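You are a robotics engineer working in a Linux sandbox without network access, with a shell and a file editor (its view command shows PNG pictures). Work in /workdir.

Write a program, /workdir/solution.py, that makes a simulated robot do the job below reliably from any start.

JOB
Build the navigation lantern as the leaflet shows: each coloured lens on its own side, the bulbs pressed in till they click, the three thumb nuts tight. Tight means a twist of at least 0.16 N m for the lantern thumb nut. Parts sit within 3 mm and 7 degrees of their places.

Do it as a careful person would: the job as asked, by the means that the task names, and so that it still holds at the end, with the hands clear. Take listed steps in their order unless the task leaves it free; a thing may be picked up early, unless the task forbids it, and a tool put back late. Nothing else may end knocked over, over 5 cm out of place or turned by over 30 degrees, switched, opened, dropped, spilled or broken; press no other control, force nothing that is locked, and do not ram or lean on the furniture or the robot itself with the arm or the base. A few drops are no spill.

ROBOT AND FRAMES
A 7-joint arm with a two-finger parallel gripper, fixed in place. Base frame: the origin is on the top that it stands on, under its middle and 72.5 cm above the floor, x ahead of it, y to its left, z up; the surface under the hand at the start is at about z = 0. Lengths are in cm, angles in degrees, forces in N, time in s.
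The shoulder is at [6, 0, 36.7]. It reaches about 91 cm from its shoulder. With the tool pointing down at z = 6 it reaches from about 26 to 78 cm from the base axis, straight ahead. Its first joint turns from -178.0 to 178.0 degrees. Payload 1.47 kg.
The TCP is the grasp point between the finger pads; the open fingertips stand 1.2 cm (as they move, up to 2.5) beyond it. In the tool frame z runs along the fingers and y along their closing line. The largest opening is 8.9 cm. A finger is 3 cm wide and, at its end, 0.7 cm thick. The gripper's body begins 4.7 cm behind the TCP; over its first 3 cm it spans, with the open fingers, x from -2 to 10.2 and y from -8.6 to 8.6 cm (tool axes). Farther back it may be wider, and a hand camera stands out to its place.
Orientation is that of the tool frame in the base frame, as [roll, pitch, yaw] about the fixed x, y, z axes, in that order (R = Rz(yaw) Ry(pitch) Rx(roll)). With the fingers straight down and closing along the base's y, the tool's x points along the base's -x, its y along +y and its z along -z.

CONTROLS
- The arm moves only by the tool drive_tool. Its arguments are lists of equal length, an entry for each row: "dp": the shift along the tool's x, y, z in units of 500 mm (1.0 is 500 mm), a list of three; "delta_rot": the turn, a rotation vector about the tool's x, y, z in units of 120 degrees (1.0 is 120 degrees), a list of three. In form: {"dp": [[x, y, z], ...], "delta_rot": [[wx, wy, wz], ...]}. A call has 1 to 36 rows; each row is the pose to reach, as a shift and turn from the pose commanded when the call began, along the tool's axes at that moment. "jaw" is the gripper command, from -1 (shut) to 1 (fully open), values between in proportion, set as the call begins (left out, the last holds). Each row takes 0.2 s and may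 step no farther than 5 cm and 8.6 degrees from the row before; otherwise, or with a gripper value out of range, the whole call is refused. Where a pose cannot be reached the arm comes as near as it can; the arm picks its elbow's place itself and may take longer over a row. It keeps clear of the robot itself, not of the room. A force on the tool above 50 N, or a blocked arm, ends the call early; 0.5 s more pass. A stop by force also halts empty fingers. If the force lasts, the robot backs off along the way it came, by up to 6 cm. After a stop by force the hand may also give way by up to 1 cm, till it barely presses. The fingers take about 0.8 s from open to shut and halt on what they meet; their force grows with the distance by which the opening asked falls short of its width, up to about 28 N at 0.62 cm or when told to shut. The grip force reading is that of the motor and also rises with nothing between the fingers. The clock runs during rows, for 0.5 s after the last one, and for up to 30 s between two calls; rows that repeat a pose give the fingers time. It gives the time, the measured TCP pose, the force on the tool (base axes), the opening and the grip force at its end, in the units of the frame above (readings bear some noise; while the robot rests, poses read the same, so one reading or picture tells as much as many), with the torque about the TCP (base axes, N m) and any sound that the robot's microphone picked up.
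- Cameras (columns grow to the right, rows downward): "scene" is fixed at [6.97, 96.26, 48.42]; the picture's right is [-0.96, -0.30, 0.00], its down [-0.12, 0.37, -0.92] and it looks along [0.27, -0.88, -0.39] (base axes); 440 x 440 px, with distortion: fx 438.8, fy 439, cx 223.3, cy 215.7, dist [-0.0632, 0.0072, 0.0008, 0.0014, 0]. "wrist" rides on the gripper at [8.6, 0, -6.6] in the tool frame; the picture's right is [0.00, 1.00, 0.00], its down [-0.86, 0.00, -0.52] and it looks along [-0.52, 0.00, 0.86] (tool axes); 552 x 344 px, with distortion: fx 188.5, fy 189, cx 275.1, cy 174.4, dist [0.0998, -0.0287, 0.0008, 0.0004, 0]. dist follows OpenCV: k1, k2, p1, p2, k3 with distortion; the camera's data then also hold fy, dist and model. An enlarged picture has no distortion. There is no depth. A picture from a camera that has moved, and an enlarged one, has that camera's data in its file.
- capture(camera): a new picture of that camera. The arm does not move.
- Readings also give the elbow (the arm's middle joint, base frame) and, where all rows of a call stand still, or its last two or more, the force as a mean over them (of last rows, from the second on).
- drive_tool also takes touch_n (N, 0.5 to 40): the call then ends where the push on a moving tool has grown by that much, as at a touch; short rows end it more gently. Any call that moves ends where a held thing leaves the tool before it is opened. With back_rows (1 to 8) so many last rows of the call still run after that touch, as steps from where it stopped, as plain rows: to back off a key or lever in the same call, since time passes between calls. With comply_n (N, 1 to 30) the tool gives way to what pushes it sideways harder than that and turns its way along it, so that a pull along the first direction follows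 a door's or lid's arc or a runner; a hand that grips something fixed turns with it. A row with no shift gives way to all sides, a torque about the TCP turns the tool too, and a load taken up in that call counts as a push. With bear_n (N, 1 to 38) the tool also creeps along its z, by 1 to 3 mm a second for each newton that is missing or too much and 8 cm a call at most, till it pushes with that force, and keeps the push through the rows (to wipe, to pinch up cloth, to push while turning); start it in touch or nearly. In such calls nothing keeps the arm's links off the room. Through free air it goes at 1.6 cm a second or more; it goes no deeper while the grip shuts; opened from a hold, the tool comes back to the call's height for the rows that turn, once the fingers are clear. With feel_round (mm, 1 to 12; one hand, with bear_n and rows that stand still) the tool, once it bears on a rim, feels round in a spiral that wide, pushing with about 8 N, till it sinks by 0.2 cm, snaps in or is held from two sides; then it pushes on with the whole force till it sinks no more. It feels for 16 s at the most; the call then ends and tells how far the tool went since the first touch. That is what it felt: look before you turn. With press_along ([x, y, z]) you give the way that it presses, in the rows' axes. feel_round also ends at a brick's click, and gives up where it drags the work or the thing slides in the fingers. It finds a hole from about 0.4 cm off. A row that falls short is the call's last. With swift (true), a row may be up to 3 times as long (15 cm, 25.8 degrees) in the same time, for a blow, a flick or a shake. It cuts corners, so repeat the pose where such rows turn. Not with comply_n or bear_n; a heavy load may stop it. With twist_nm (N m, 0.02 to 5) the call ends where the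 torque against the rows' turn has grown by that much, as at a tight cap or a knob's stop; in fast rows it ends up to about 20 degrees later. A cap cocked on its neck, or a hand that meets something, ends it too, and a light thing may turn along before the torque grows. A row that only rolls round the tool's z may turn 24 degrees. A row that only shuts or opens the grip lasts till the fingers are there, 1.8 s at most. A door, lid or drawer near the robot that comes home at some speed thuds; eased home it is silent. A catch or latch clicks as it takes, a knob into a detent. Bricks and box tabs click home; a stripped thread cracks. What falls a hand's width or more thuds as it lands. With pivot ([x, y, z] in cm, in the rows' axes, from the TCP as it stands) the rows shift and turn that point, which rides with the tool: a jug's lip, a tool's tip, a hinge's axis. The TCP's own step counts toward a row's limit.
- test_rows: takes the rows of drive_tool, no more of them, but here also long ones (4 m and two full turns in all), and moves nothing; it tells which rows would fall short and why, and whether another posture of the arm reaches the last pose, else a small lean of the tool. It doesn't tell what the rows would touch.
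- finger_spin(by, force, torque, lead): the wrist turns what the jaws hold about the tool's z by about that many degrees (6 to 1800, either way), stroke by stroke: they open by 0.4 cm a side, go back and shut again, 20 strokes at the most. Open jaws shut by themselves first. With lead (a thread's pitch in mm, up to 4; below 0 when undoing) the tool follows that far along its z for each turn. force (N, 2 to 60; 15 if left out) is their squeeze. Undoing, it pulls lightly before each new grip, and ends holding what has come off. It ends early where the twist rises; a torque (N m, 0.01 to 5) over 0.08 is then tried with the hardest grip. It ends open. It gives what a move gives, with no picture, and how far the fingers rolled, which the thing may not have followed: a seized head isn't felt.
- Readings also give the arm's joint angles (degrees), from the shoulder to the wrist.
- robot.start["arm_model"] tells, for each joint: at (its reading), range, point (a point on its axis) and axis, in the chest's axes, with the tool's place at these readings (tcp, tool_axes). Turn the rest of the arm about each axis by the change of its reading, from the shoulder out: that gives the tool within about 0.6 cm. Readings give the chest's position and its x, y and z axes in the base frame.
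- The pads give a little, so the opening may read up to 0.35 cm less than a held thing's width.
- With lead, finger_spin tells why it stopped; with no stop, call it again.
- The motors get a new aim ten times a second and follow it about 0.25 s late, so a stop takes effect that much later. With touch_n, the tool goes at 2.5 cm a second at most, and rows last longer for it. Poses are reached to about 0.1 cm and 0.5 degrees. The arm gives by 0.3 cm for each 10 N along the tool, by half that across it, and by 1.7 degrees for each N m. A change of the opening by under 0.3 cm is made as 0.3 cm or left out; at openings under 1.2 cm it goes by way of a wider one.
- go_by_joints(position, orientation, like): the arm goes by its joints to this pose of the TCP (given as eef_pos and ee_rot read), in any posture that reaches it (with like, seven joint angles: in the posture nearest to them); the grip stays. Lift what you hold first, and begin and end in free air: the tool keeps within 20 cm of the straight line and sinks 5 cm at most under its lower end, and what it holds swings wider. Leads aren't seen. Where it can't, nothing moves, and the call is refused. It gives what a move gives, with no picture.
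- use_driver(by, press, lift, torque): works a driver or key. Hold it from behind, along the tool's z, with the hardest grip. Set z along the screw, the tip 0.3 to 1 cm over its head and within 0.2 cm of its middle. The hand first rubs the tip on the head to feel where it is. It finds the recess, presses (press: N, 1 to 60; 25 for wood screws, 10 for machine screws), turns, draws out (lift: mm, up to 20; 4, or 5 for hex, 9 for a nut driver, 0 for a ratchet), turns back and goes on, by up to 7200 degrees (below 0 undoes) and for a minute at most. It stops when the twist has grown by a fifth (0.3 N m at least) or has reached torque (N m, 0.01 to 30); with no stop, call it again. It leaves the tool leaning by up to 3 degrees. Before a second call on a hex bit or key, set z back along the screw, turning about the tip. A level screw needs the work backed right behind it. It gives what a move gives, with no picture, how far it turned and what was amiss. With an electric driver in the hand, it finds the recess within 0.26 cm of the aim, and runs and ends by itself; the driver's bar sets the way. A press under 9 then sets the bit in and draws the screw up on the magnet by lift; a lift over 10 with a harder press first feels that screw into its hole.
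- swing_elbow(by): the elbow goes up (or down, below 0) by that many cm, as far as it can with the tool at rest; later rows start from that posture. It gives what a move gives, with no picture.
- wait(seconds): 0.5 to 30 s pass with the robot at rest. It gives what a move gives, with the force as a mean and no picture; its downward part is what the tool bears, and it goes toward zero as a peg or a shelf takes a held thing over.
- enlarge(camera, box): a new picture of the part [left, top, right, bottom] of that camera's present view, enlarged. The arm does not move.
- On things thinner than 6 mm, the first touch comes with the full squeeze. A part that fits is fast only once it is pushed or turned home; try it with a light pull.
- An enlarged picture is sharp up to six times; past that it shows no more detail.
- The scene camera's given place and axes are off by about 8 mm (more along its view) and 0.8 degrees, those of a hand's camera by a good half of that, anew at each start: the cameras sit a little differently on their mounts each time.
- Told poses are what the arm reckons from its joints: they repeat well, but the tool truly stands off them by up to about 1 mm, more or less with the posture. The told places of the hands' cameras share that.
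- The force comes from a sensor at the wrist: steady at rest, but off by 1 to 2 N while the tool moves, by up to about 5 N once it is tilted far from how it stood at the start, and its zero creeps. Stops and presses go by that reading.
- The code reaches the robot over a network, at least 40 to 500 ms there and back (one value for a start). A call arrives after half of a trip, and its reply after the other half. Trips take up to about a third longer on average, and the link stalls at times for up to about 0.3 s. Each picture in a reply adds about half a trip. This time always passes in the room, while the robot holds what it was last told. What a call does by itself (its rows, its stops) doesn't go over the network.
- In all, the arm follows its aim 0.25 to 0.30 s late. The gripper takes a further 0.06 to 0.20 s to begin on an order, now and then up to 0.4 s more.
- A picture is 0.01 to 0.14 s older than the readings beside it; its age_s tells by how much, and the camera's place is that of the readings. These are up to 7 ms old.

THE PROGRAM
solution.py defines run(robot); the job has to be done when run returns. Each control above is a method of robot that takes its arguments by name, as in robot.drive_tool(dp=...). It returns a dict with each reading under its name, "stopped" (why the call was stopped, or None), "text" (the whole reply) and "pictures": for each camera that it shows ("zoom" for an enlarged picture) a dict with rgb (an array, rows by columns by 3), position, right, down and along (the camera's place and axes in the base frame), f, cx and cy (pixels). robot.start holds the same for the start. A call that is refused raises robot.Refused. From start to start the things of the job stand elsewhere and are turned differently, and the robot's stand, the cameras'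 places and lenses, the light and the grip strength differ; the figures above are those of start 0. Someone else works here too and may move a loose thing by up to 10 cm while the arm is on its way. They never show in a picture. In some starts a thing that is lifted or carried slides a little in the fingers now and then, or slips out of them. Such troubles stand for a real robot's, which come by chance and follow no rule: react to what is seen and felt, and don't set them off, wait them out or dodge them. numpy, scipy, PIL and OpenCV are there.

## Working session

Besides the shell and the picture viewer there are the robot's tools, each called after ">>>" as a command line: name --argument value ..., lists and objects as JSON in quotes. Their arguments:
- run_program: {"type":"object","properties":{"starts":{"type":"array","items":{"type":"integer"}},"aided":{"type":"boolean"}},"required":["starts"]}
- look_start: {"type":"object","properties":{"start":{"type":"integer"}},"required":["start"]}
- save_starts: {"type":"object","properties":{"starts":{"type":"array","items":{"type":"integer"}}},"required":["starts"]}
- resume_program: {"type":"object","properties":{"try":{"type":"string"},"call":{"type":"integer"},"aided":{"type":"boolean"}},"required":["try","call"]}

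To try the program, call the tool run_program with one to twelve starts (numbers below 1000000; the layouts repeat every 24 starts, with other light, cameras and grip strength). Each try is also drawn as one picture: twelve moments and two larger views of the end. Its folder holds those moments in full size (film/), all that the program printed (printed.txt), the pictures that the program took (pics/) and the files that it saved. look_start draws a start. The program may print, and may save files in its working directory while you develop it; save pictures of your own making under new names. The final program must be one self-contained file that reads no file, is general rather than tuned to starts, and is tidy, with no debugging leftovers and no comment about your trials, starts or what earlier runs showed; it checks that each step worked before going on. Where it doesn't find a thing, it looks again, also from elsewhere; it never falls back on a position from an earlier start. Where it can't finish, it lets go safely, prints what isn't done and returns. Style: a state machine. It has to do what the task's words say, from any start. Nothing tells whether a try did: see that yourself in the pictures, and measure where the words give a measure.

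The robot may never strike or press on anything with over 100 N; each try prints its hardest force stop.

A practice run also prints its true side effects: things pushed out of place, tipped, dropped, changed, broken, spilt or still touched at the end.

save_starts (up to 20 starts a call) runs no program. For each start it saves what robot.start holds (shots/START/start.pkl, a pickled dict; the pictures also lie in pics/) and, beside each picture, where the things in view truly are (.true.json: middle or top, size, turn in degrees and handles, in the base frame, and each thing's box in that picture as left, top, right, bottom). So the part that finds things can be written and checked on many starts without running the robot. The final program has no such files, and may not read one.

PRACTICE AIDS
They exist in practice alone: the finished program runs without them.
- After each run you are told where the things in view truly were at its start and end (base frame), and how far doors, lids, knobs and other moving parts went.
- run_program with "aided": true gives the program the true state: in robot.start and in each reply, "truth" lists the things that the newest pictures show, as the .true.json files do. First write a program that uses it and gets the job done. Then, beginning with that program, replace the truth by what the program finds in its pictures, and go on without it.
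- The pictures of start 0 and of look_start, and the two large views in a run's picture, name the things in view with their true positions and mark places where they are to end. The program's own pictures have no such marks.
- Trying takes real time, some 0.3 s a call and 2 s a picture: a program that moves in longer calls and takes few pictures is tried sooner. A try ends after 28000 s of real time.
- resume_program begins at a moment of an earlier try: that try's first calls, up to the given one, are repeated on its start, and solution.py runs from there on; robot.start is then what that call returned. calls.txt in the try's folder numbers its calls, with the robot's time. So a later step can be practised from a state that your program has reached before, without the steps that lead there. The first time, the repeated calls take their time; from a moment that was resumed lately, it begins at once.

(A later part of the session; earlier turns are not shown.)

View /workdir/pics/v.png

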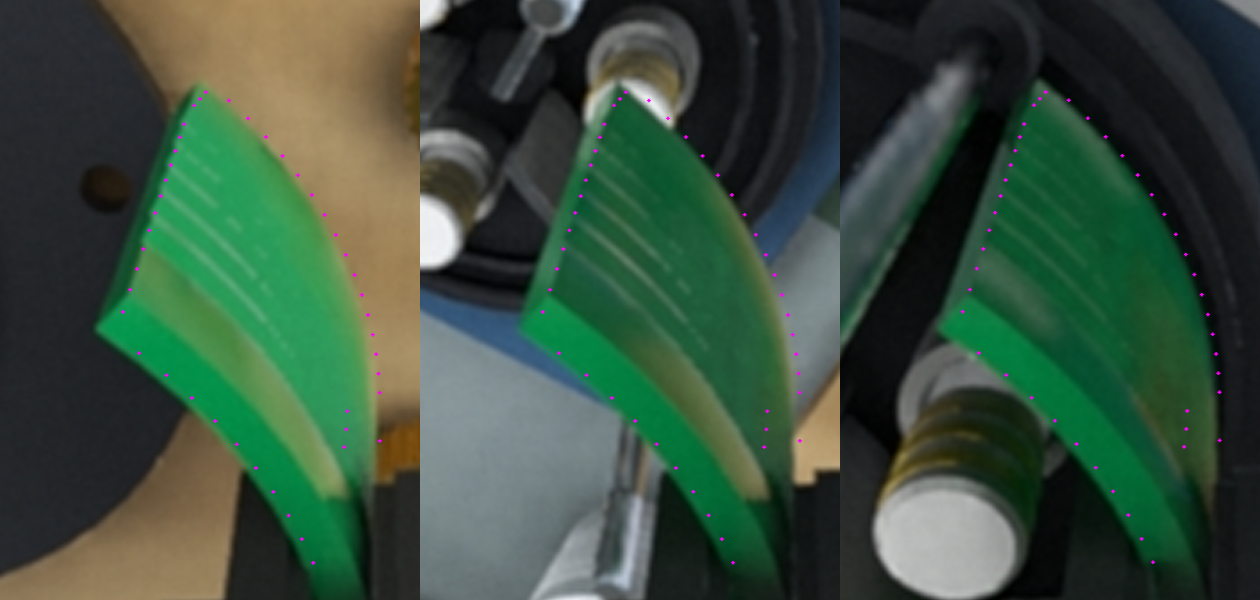

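```bash
cd /workdir; ls; ls src dev runs | head -100; wc -l src/*.py
```

```text
dev
lib.py
pics
runs
shots
solution.py
src
start0
tl.py
dev:
ba0.py
ba1.py
cal.py
cal0.pkl
cal1.pkl
cal11.pkl
cal17.pkl
cal2.pkl
cal2.py
cal3.pkl
cal3.py
cal4.pkl
cal4.py
cal5.py
cal6.pkl
cal8.pkl
chain.py
col.py
collect.py
debug.py
e1.py
e2.py
e3.py
ed.py
exp.py
exp2.py
geo1.py
grid.py
ih.py
ih2.pkl
ih2.py
ih3.py
kin0.py
ld.py
lf.py
lg.sh
map1.py
map2.py
map3.py
map4.py
mk.sh
mo.py
mot.py
obs.pkl
off.py
ov.py
parts0.pkl
parts1.pkl
parts11.pkl
parts17.pkl
parts2.pkl
parts3.pkl
parts4.pkl
parts6.pkl
parts8.pkl
pb0.pkl
pb1.pkl
pb11.pkl
pb17.pkl
pb2.pkl
pb3.pkl
pb4.pkl
pb6.pkl
pb8.pkl
pk.py
pl.py
pl2.py
rp.py
rs.py
sc1.py
sc2.py
sc3.pkl
sc3.py
scenery0.pkl
scenery1.pkl
scenery11.pkl
scenery17.pkl
scenery2.pkl
scenery3.pkl
scenery4.pkl
scenery6.pkl
scenery8.pkl
sheet.py
t1.py
t2.py
t3.py
tw.py
vis0.py

runs:
002_start1
004_start0
005_start0
006_start0
007_start0
008_start0
009_start0
010_start20
011_start20
   96 src/a_head.py
  155 src/b_arm.py
  254 src/c_shapes.py
   75 src/d_world.py
   81 src/e_camera.py
  161 src/f_fit.py
  122 src/g_motion.py
  190 src/h_scout.py
  205 src/i_plan.py
   26 src/j_steps.py
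   91 src/k_hand.py
  283 src/l_build.py
 1739 total
```

```bash
cd /workdir; cat src/a_head.py src/b_arm.py src/c_shapes.py
```

```text
"""Builds the navigation lantern as its leaflet shows.

The wrist camera is calibrated on the lantern's base, and every thing is found by fitting the edges of its known
shape to pictures. A state machine then takes the leaflet's steps in order: find a part, plan a grasp (setting the
part down to grasp it anew where need be), pick it, check it in the fingers, seat it by touch and check it again.

Lengths are in cm and angles in degrees. A pose is a 4 x 4 matrix.
"""
import itertools
import math
from collections import Counter, namedtuple
from enum import Enum

import cv2
import numpy as np
from numpy.linalg import inv, norm
from scipy.ndimage import gaussian_filter1d
from scipy.spatial import cKDTree
from scipy.spatial.transform import Rotation


class Setback(Exception):
    """A step did not work and may be tried again."""


class Stuck(Exception):
    """The job cannot be finished."""


# ---------------------------------------------------------------------------------------------------------- poses

def rigid(position=(0, 0, 0), turn=(0, 0, 0)):
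    """The pose of a position and a rotation vector."""
    pose = np.eye(4)
    pose[:3, :3] = cv2.Rodrigues(np.radians(np.array(turn, float)))[0]
    pose[:3, 3] = position
    return pose


def shift(x=0.0, y=0.0, z=0.0):
    return rigid((x, y, z))


def roll(angle):
    return rigid(turn=(angle, 0, 0))


def pitch(angle):
    return rigid(turn=(0, angle, 0))


def spin(angle):
    return rigid(turn=(0, 0, angle))


def apply(pose, points):
    return np.asarray(points, float) @ pose[:3, :3].T + pose[:3, 3]


def unit(vectors):
    return vectors / (norm(vectors, axis=-1, keepdims=True) + 1e-12)


def polar(radius, angle, z=0.0):
    radius, angle, z = np.broadcast_arrays(radius, np.radians(angle), z)
    return np.stack([radius * np.cos(angle), radius * np.sin(angle), z], -1)


def bearing(vector):
    return math.degrees(math.atan2(vector[1], vector[0]))


def angle_between(a, b):
    return np.degrees(np.arccos(np.clip(np.sum(unit(a) * unit(b), -1), -1, 1)))


def turn_of(pose):
    return Rotation.from_matrix(pose[:3, :3]).as_rotvec(degrees=True)


def gap(a, b):
    """The distance and the angle between two poses."""
    step = inv(a) @ b
    return norm(step[:3, 3]), norm(turn_of(step))


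def line(a, b, step, turn=7.5):
    """Evenly spaced poses after a, up to and including b."""
    distance, angle = gap(a, b)
    count = max(1, math.ceil(distance / step - 1e-6), math.ceil(angle / turn))
    way = inv(a) @ b
    return [a @ rigid(way[:3, 3] * k / count, turn_of(way) * k / count) for k in range(1, count + 1)]


UP = np.array([0.0, 0.0, 1.0])
DOWN = roll(180)


# ------------------------------------------------------------------------------------------------------------ arm

FULL_OPENING = 8.89


def tip_reach(opening):
    """How far the fingertips, which swing on links, stand beyond the TCP."""
    return math.sqrt(5.5 ** 2 - (opening / 2 - 0.9) ** 2) - 3.0


def hand_boxes(narrow, wide):
    """The hand in the tool frame, its fingers anywhere between two openings: low corners, high corners, margins."""
    near, far = sorted([tip_reach(narrow), tip_reach(wide)])
    inner, outer = narrow / 2, wide / 2
    finger = [(1.5, inner, outer + 0.75, near - 1.3, far, 0.1),
              (1.5, inner, outer + 1.3, near - 4.1, far - 1.3, 0.15),
              (1.5, inner, outer + 2.0, near - 5.4, far - 3.8, 0.3),
              (0.8, inner + 1, min(outer + 3.6, 8.6), -6.0, far - 4.8, 0.3),
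              (0.8, inner + 1, min(outer + 5.2, 8.6), -7.5, far - 5.8, 0.3)]
    boxes = [(-x, y0, z0, x, y1, z1, margin) for x, a, b, z0, z1, margin in finger for y0, y1 in ((a, b), (-b, -a))]
    boxes += [(-2.4, -5.3, -8.3, 2.4, 5.3, -4.7, 0.3),
              (-3.75, -5.3, -15.3, 3.75, 5.3, -8.3, 0.4),
              (-5.7, -1.8, -12.0, -3.4, 1.8, -8.2, 0.5),
              (7.2, -1.5, -10.2, 11.0, 1.5, -6.3, 0.6),
              (3.5, -1.5, -13.0, 8.2, 1.5, -9.0, 0.5),
              (-4.6, -4.6, -30.0, 4.6, 4.6, -15.3, 1.0)]
    boxes = np.array(boxes)
    return boxes[:, :3], boxes[:, 3:6], boxes[:, 6]


class Chain:
    """The arm's kinematics, for many postures at once."""

    def __init__(self, start):
        model, chest = start['arm_model'], np.array(start['chest position'])
        self.at = np.array(model['at'])
        self.axes = unit(np.array(model['axis']))
        self.points = np.array(model['point']) + chest
        self.shoulder = self.points[0]
        self.tool = rigid(np.array(model['tcp']) + chest, turn_of(np.array(model['tool_axes']).T))
        self.low, self.high = np.array(model['range']).T + [[6, 62, 6, 15, 6, 6, 4], [-6, -15, -6, -2, -6, -6, -4]]

    def forward(self, joints):
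        """The tool's poses, and a point on each joint's axis with its direction."""
        link = np.tile(np.eye(4), (len(joints), 1, 1))
        points, axes = [], []
        for point, axis, angle in zip(self.points, self.axes, np.radians(joints - self.at).T):
            points.append(link[:, :3, :3] @ point + link[:, :3, 3])
            axes.append(link[:, :3, :3] @ axis)
            cross, angle = np.cross(np.eye(3), axis), angle[:, None, None]
            link[:, :3, :3] = link[:, :3, :3] @ (np.eye(3) + np.sin(angle) * cross + (1 - np.cos(angle)) * cross @ cross)
            link[:, :3, 3] = points[-1] - link[:, :3, :3] @ point
        return link @ self.tool, np.stack(points, 1), np.stack(axes, 1)

    def postures(self, poses, seed=None):
        """Elbow-up joint angles for the poses, and for each the strain: infinite where it is out of reach."""
        poses = np.reshape(poses, (-1, 4, 4))
        joints = self.first_guess(poses) if seed is None else np.tile(seed, (len(poses), 1))
        for _ in range(20):
            at, points, axes = self.forward(joints)
            twist = Rotation.from_matrix(poses[:, :3, :3] @ at[:, :3, :3].transpose(0, 2, 1)).as_rotvec()
            error = np.concatenate([poses[:, :3, 3] - at[:, :3, 3], 20 * twist], 1)
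            if abs(error).max() < 0.01:
                break
            slope = np.concatenate([np.cross(axes, at[:, None, :3, 3] - points), 20 * axes], 2)
            slope[:, 2] = 0
            step = np.degrees(slope @ np.linalg.solve(slope.transpose(0, 2, 1) @ slope + np.eye(6), error[..., None]))
            joints = joints + step[..., 0] * np.minimum(1, 25 / (abs(step).max(1) + 1e-9))
        if seed is None:
            joints[:, 6] = (joints[:, 6] + 180) % 360 - 180
        room = np.minimum(joints - self.low, self.high - joints)
        strain = np.clip(1 - room / [20, 15, 20, 6, 20, 20, 25], 0, 1) @ [1, 1, 1, 2, 1, 1, 1] + abs(joints[:, 6]) / 400
        return joints, np.where((room.min(1) > 0) & (norm(error, axis=1) < 0.1), strain, np.inf)

    def first_guess(self, poses):
        wrist = poses[:, :3, 3] - 20 * poses[:, :3, 2] - self.shoulder
        stretch = np.clip((norm(wrist[:, :2], axis=1) - 20) / 50, 0, 1)
        joints = np.zeros((len(poses), 7))
        joints[:, 0] = np.degrees(np.arctan2(wrist[:, 1], wrist[:, 0]))
        joints[:, 1], joints[:, 3] = 70 * stretch ** 2 - 10, 170 - 110 * stretch
        joints[:, 5] = 180 - joints[:, 1] - joints[:, 3]
        turn = self.forward(joints)[0][:, :3, :3].transpose(0, 2, 1) @ poses[:, :3, :3]
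        joints[:, 6] = np.degrees(np.arctan2(turn[:, 1, 0] - turn[:, 0, 1], turn[:, 0, 0] + turn[:, 1, 1]))
        return joints


class Arm:
    """Drives the robot, and keeps its newest readings and the pose last commanded (the aim)."""

    def __init__(self, robot):
        self.robot = robot
        self.chain = Chain(robot.start)
        self.read(robot.start)
        self.aim = self.pose

    def read(self, reply):
        self.pose = rigid(reply['eef_pos'], Rotation.from_euler('xyz', reply['ee_rot'], True).as_rotvec(True))
        self.joints = np.array(reply['joint angles'])
        self.opening = reply['opening']
        self.force = np.array(reply.get('mean force', reply['ft_force']))
        self.text = reply['text']
        DEBUG.reply(reply)  # DEBUG
        return reply

    def rows(self, poses, **options):
        steps = [inv(self.aim) @ pose for pose in poses]
        return self.read(self.robot.drive_tool(dp=[list(step[:3, 3] / 50) for step in steps],
                                               delta_rot=[list(turn_of(step) / 120) for step in steps], **options))

    def drive(self, waypoints, step=4.6, **options):
        """Goes through the waypoints in straight lines; False if it ended early."""
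        poses = [pose for a, b in zip([self.aim] + waypoints, waypoints) for pose in line(a, b, step)]
        for first in range(0, len(poses), 20):
            part = poses[first:first + 20]
            reply = self.rows(part, **options)
            if reply['stopped'] or 'stopped in row' in self.text or 'out of reach' in self.text:
                self.halt_on([self.aim] + part)
                return False
            self.aim = part[-1]
            if 'snap' in self.text and gap(self.aim, self.pose)[0] > 0.2:
                self.halt_on(part)
                return False
        return True

    def halt_on(self, poses):
        """After an early end the aim lies on the path, beside the tool."""
        path = [pose for a, b in zip(poses, poses[1:] + poses[-1:]) for pose in [a] + line(a, b, 0.03)]
        nearest = min(path, key=lambda pose: norm(pose[:3, 3] - self.pose[:3, 3]))
        distance, angle = gap(nearest, self.pose)
        self.aim = nearest if distance < 0.25 and angle < 1.5 else self.pose

    def settle(self, pose, joints):
        """Takes a pose by the joints, which makes the aim exact and undoes any drift of the elbow."""
        try:
            self.read(self.robot.go_by_joints(
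                position=list(pose[:3, 3]), like=list(joints),
                orientation=list(Rotation.from_matrix(pose[:3, :3]).as_euler('xyz', True))))
        except self.robot.Refused:
            return False
        self.aim = pose if gap(pose, self.pose)[0] < 0.3 else self.pose
        return True

    def jaw(self, opening):
        self.rows([self.aim], jaw=float(np.clip(2 * opening / FULL_OPENING - 1, -1, 1)))

    def rest(self):
        self.read(self.robot.wait(seconds=0.5))

    def screw(self, angle, torque):
        """Turns the nut between the fingers clockwise: how far they rolled, and whether it took the torque."""
        reply = self.read(self.robot.finger_spin(by=float(angle), torque=torque, lead=THREAD_PITCH * 10))
        self.aim = self.pose
        return reply['fingers rolled'], 'rose to the torque' in self.text


# --------------------------------------------------------------------------------------------------------- shapes

# A tint weighs the logarithms of red, green and blue so that it is higher on a thing than beside it. Its steps
# depend neither on the exposure nor on the colour cast.
WHITE, DARK, RED, GREEN = (0, 0, 1), (-0.3, -0.4, -0.3), (0.6, -0.6, 0), (-0.6, 0.6, 0)
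BRASS, YELLOW, BLUE, SLATE, WOOD = (0.3, 0.4, -1), (0, 1, -1), (-1, 0, 1), (-1, -2, 2), (1, 0, -1)
LIGHT, ANY = (0.5, 0.5, 0), (0, 0, 0)

BOARD_TOP, PLATE_TOP, FLOOR_TOP, SOCKET_TOP = 0.9, 1.2, 3.4, 4.6
DECK_SEAT, DECK_TOP, TOP_SEAT, NUT_SEAT, ROD_TOP = 7.9, 8.4, 12.9, 13.4, 15.0
ROD_RADIUS, SOCKET_RADIUS, SCREEN_RADIUS, THREAD_PITCH = 5.4, 2.8, 2.76, 0.1
RODS = (0.0, 112.5, -112.5)
PORT, STERN, STARBOARD = 56.25, 180.0, -56.25
HOLDERS = [(-11.0, y) for y in (-7.5, 0.5, 8.5)]
CUPS = [(-5.0, y) for y in (-8.5, -2.5, 3.5, 9.5)]


def spread(a, b, spacing):
    return np.linspace(a, b, max(2, math.ceil(abs(b - a) / spacing) + 1))


def block(xs, ys, zs, spacing=0.4):
    """Points on the faces of a box."""
    grid = np.stack(np.meshgrid(*[spread(*span, spacing) for span in (xs, ys, zs)], indexing='ij'), -1)
    outside = np.ones(grid.shape[:3], bool)
    outside[1:-1, 1:-1, 1:-1] = False
    return grid[outside]


def tube(inner, outer, low, high, half=180.0, at=(0, 0), spacing=0.4):
    """Points on the faces of a tube, or of its sector within half degrees of the x axis."""
    rings = [polar(r, spread(-half, half, math.degrees(spacing / max(r, 0.2))), z)
             for r in spread(inner, outer, spacing) for z in spread(low, high, spacing)
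             if r in (inner, outer) or z in (low, high)]
    return np.concatenate(rings) + [at[0], at[1], 0]


def edge(points, face, side, tint, marking):
    """Rows that describe an edge: point, the normals of the two faces that meet there, tint, and a flag.

    A marking shows whenever its first face is in view; any other edge shows only as part of the outline.
    """
    return np.hstack([points, *[np.broadcast_to(v, points.shape) for v in (face, side, tint)],
                      np.full((len(points), 1), float(marking))])


def around(radius, half=180.0):
    count = int(np.clip(radius * half / 8, 24, 60))
    return (np.arange(count) + 0.5) / count * 2 * half - half


def rim(radius, z, tint, face=1, side=1, marking=False, half=180.0, at=(0, 0)):
    """A round edge between a flat face (1 up, -1 down) and a curved one (1 outward, -1 inward)."""
    angles = around(radius, half)
    return edge(polar(radius, angles, z) + [at[0], at[1], 0], face * UP, side * polar(1, angles), tint, marking)


def flank(radius, heights, tint, half=180.0, at=(0, 0)):
    """The lines along a cylinder, two of which are its outline from any side."""
    angles = np.arange(-half + 5, half, 10)
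    return np.concatenate([edge(polar(radius, angles, z) + [at[0], at[1], 0], polar(1, angles - 5),
                                polar(1, angles + 5), tint, False) for z in heights])


def band(radius, z, side, tint):
    """The border of a stripe round a cylinder."""
    angles = around(radius)
    return edge(polar(radius, angles, z), polar(1, angles), side * UP, tint, True)


def straight(a, b, face, side, tint, marking=False, count=12):
    return edge(np.linspace(a, b, count + 2)[1:-1], face, side, tint, marking)


def rectangle(xs, ys, z, tint, face=1, marking=False, counts=(12, 12)):
    """The four edges of a level face."""
    return np.concatenate(
        [straight((xs[0], y, z), (xs[1], y, z), face * UP, (0, s, 0), tint, marking, counts[0])
         for y, s in zip(ys, (-1, 1))] +
        [straight((x, ys[0], z), (x, ys[1], z), face * UP, (s, 0, 0), tint, marking, counts[1])
         for x, s in zip(xs, (-1, 1))])


def ring_face(inner, outer, z, tint, face=1, half=180.0, at=(0, 0)):
    return np.concatenate([rim(outer, z, tint, face, 1, True, half, at), rim(inner, z, tint, face, -1, True, half, at)])


def brick(xs, ys, zs, tint):
    """The twelve edges of a box."""
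    return np.concatenate([rectangle(xs, ys, z, tint, face, counts=(12, 3)) for z, face in zip(zs, (-1, 1))] +
                          [straight((x, y, zs[0]), (x, y, zs[1]), (s, 0, 0), (0, t, 0), tint)
                           for x, s in zip(xs, (-1, 1)) for y, t in zip(ys, (-1, 1))])


# A paint bounds the logarithms of red over green, green over blue, and green. Its patch has a size and a height.
Paint = namedtuple('Paint', 'low high size height')
# A grip: a point between the pads, their closing line, the width there, how far the tips should pass the point,
# a cost that ranks it, and by how much the width may shrink as a part taken askew turns in the fingers.
Grip = namedtuple('Grip', 'point closing width depth cost play', defaults=(0.0, 0.0))


class Shape:
    """A kind of thing. Its own z is up, and zero at its foot.

    It has points on its surface, edges and a paint to find it by, the ways it may lie (rests), the ways to grip it,
    and the turns that leave it alike. A round shape is alike in any turn about its z; a slab is a flat top.
    """

    def __init__(self, name, solids, edges, paint, rests=(), grips=(), alike=(), round_=False, slab=None):
        self.name, self.paint, self.grips, self.round, self.slab = name, paint, list(grips), round_, slab
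        self.cloud, self.edges = np.concatenate(solids), np.concatenate(edges)
        self.middle = (self.cloud.min(0) + self.cloud.max(0)) / 2
        self.radius = norm(self.cloud - self.middle, axis=1).max()
        self.rests = [np.eye(4)] + list(rests)
        self.alike = [shift(*self.middle) @ turn @ shift(*-self.middle) for turn in [np.eye(4), *alike]]

    def lying(self, turn, spot):
        """The pose in which it is so turned and touches the level of the spot, its middle right over the spot."""
        foot = 0.0 if self.slab else apply(turn, self.cloud)[:, 2].min()
        return shift(*(spot - apply(turn, self.middle) * [1, 1, 0] - foot * UP)) @ turn

    def standard(self, pose):
        """Of the poses that look like this one the most upright, made quite upright if it nearly is."""
        pose = max((pose @ turn for turn in self.alike), key=lambda other: other[2, 2])
        axis, middle = pose[:3, 2], apply(pose, self.middle)
        tilt = angle_between(axis, UP)
        if tilt < math.degrees(0.12 / self.radius):
            turn = spin(bearing(pose[:3, 0]))
        elif self.round:
            turn = spin(bearing(axis)) @ pitch(tilt)
        else:
            return pose
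        return shift(*middle) @ turn @ shift(*-self.middle)


def across(z, width, depth, cost=0.0):
    """Grips across the z axis from all sides."""
    return [Grip(z * UP, polar(1, angle), width, depth, cost) for angle in range(0, 180, 15)]


def sector_lens(name, half, tint, paint, markings=()):
    edges = list(markings) + [flank(5.6, spread(0.5, 4.0, 0.5), tint, half)]
    edges += [rim(r, z, tint, face, side, half=half - 1) for r, side in ((5.2, -1), (5.6, 1))
              for z, face in ((0, -1), (4.5, 1))]
    for end in (-half, half):
        along = polar(1, end + math.copysign(90, end))
        edges += [straight(polar(5.2, end, z), polar(5.6, end, z), face * UP, along, tint, count=3)
                  for z, face in ((0, -1), (4.5, 1))]
        edges += [straight(polar(r, end), polar(r, end, 4.5), polar(side, end), along, tint)
                  for r, side in ((5.2, -1), (5.6, 1))]
    grips = [Grip(polar(5.28, angle, 3.9), polar(1, angle), 0.64, 0.9, abs(angle) / 25)
             for angle in range(-40, 41, 10) if abs(angle) < half - 15]
    corner = polar(5.6, half, 3.2)
    if 2 * corner[1] < FULL_OPENING - 0.5:
        grips.append(Grip(corner * [1, 0, 1], polar(1, 90), 2 * corner[1], 1.0, 3.0))
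    return Shape(name, [tube(5.2, 5.6, 0, 4.5, half)], edges, paint, [pitch(90), pitch(-90)], grips, [roll(180)])


def disc(name, tint, solids, edges, paint, grips):
    holes = [rim(0.36, 0.5, ANY, 1, -1, True, at=polar(ROD_RADIUS, angle)) for angle in RODS]
    return Shape(name, [tube(0, 6.6, 0, 0.5)] + solids, [rim(6.6, 0.5, tint), rim(6.6, 0, tint, -1)] + holes + edges,
                 paint, grips=grips)


def board(name, rails, solids, edges):
    border = block((-14, 14), (-13, 13), (BOARD_TOP, BOARD_TOP))
    return Shape(name, [border[(abs(border[:, :2]) > [13.9, 12.9]).any(1)]] + solids +
                 [block((x - 0.2, x + 0.2), (-0.2, 11.8), (1.2, 1.6)) for x in rails],
                 [rectangle((-14, 14), (-13, 13), z, WOOD, face, counts=(24, 24))
                  for z, face in ((BOARD_TOP, 1), (0.1, -1))] + edges,
                 Paint((0.1, 0.24, 4.8), (0.26, 0.45, 5.5), 16, 1), slab=(14, 13, BOARD_TOP))


def lantern_base():
    sockets = [polar(SOCKET_RADIUS, angle) for angle in (PORT, STERN, STARBOARD)]
    rods = [polar(ROD_RADIUS, angle) for angle in RODS]
    border = block((-8.5, 8.5), (-8, 8), (PLATE_TOP, PLATE_TOP))
    solids = [border[(abs(border[:, :2]) > [8.4, 7.9]).any(1)], tube(0, 6.5, 3.0, FLOOR_TOP, spacing=0.5),
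              tube(6.4, 6.5, 1.6, 3.0), tube(4.85, 5.95, 3.9, 4.0), tube(0, 0.8, 4.1, 4.2)]
    solids += [tube(0.8, 1.13, 3.8, SOCKET_TOP, at=at) for at in sockets]
    solids += [tube(0.3, 0.3, 4.0, ROD_TOP, at=at, spacing=0.3) for at in rods]
    solids += [apply(spin(angle), block((2.85, 4.25), (-0.5, 0.5), (4.2, 5.0))) for angle in RODS]
    rings = [ring_face(0.775, 1.125, SOCKET_TOP, WHITE, at=at) for at in sockets]
    plate = [rectangle((7.0, 8.35), (-4.55, 4.55), PLATE_TOP, (0.6, 0, 0), marking=True, counts=(4, 16)),
             rectangle((-8.5, 8.5), (-8, 8), PLATE_TOP + 0.05, BLUE, counts=(24, 24)),
             rectangle((-8.5, 8.5), (-8, 8), 0.25, BLUE, -1, counts=(24, 24))]
    blue = Paint((-0.55, -0.36, 4.2), (-0.26, -0.16, 5.1), 13, 1.2)
    return (Shape('lantern base', solids, rings + plate, blue, slab=(8.5, 8, PLATE_TOP)),
            Shape('sockets', solids, rings, WHITE_PAINT))


def leaflet():
    """A sloping sheet, known by its border and its dark pictures."""
    pictures = [(y, x) for x in (21.3, 12.8, 4.3) for y in (15.2, 5.1, -5.0, -15.0)][:9] + [(2.6, 5.0)]
    edges = np.concatenate([rectangle((0, 29.7), (-21, 21), 0, ANY, marking=True),
                            rectangle((1.2, 7.8), (-15.8, -9.4), 0, DARK, marking=True)] +
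                           [rim(2.3, 0, DARK, marking=True, at=(x, y))[::2] for y, x in pictures])
    slope = shift(z=0.4) @ pitch(-60)
    edges[:, :9] = np.hstack([apply(slope, edges[:, :3]), apply(pitch(-60), edges[:, 3:6]),
                              apply(pitch(-60), edges[:, 6:9])])
    return Shape('leaflet', [apply(slope, block((-0.4, 29.7), (-21, 21), (0, 0), 0.7))], [edges],
                 Paint((-0.04, -0.01, 4.9), (0.05, 0.09, 5.45), 16, 12))


WHITE_PAINT = Paint((-0.035, -0.04, 5.33), (0.07, 0.12, 6), 3, 4)
BASE, SOCKETS = lantern_base()
LEAFLET = leaflet()
LENS_BOARD = board('lens board', (3.0, 9.0), [], [])
PARTS_BOARD = board(
    'parts board', (3.85, 9.85),
    [tube(0.81, 1.17, 1.3, 1.7, at=at) for at in CUPS] +
    [block((x + s * 0.3, x + s * 0.68), (y - 1.2, y + 1.2), (1.3, 2.2)) for x, y in HOLDERS for s in (-1, 1)],
    [ring_face(0.81, 1.17, 1.7, WHITE, at=at) for at in CUPS])
CUP_RINGS = Shape('cups', [PARTS_BOARD.cloud], [PARTS_BOARD.edges[PARTS_BOARD.edges[:, 12] > 0]], WHITE_PAINT)
BRUSH = Shape(
    'brush', [block((-8.3, 8.3), (-3.1, 3.1), (0, 2), 0.6), block((-7.7, 7.7), (-2.5, 2.5), (2, 4.6), 0.6)],
    [rim(0.47, 4.4, LIGHT, marking=True, at=(1.19 * i, 1.25 * (j - 1.5)))[(i + j) % 4::4]
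     for i in range(-6, 7) for j in range(4)], Paint((-0.08, 0.12, 4.9), (0.08, 1.5, 6), 7, 4.4))
BULB = Shape(
    'bulb', [tube(0, 0.7, 0, 1.6), tube(0, 0.8, 1.6, 3.6)],
    [band(0.81, z + s * 0.15, s, YELLOW) for z in (2.05, 2.6, 3.15) for s in (-1, 1)] +
    [flank(0.81, (2.0, 2.1, 2.55, 2.65, 3.1, 3.2), ANY), flank(0.8, (1.75, 2.33, 2.88, 3.42), WHITE),
     flank(0.7, (0.25, 0.6, 0.95, 1.3), ANY), band(0.8, 1.6, -1, ANY), rim(0.78, 3.56, WHITE), rim(0.68, 0.02, ANY, -1)],
    Paint((-0.08, 0.2, 5.1), (0.085, 2, 6), 1, 2), [pitch(a) for a in (90, 70, 110, 180)],
    across(2.6, 1.6, 0.6) + [Grip(1.8 * UP, UP, 3.6, 0.55, 1.0)], round_=True)
SCREEN = Shape(
    'light screen', [block((-1.85, 1.85), (-0.15, 0.15), (0, 4.3))],
    [rectangle((-1.85, 1.85), (-0.15, 0.15), 4.3, BLUE, marking=True, counts=(12, 4)),
     brick((-1.85, 1.85), (-0.15, 0.15), (0, 4.3), ANY)],
    Paint((-0.12, -0.12, 4.2), (0.22, 0.32, 4.9), 2, 2.5), [roll(90)],
    [Grip(3.5 * UP, np.array([0, 1, 0]), 0.3, 0.7, 0), Grip(3.2 * UP, np.array([1, 0, 0]), 3.7, 0.7, 1.5)],
    [spin(180), roll(180), pitch(180)])
RED_LENS = sector_lens('red port lens', 47.25, RED, Paint((0.7, -0.2, 3), (3, 0.7, 5), 3, 3.3))
GREEN_LENS = sector_lens('green starboard lens', 47.25, GREEN, Paint((-3, 0.35, 3.8), (-0.48, 2, 6), 3, 3.3))
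WHITE_LENS = sector_lens('white stern lens', 58.5, ANY, WHITE_PAINT,
                         [ring_face(5.2, 5.6, z, WHITE, face, 57.5) for z, face in ((0, -1), (4.5, 1))])
DECK = disc('middle deck', DARK, [tube(2.9, 3.15, 0.8, 0.9), tube(0.8, 1.13, 0.9, 1.9)],
            [ring_face(0.775, 1.125, 1.9, WHITE)], Paint((-0.12, -0.15, 3.5), (0.05, 0.03, 4.55), 7, 2),
            across(1.3, 2.2, 0.6))
ROUND_LENS = Shape(
    'round anchor lens', [tube(2.38, 2.8, 0, 4.5)],
    [ring_face(2.38, 2.8, 4.5, WHITE), ring_face(2.38, 2.8, 0, WHITE, -1), rim(2.8, 0, ANY, -1),
     flank(2.8, spread(0.9, 3.6, 0.3), ANY)], WHITE_PAINT, [pitch(90), pitch(13)], across(3.4, 5.6, 1.0),
    [roll(180)], round_=True)
TOP = disc('lantern top', SLATE, [tube(0, 1.2, 0.9, 2.5)], [rim(1.17, 2.47, ANY), flank(1.2, (1.0, 1.5, 2.0), ANY)],
           Paint((-0.13, -0.16, 4.5), (0.01, -0.025, 5.2), 7, 2), across(1.6, 2.4, 0.7))
NUT = Shape(
    'thumb nut', [tube(0.33, 0.73, 0, 0.4), tube(0.33, 1.2, 0.4, 1.5)],
    [rim(1.16, 1.5, BRASS), rim(1.16, 0.4, BRASS, -1), flank(1.18, spread(0.55, 1.35, 0.2), BRASS),
     rim(0.32, 1.5, ANY, 1, -1, True), rim(0.32, 0, ANY, -1, -1, True), rim(0.72, 0, ANY, -1, 1, True)],
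    Paint((0.08, 0.55, 3.5), (0.6, 2, 5.1), 1.3, 1.8), [pitch(a) for a in (90, 25, 50, 135, 180)],
    across(0.95, 2.35, 0.55) + across(1.25, 2.35, 0.4, 1.0) + [Grip(0.75 * UP, UP, 1.5, 0.6, 1.5)], round_=True)
```

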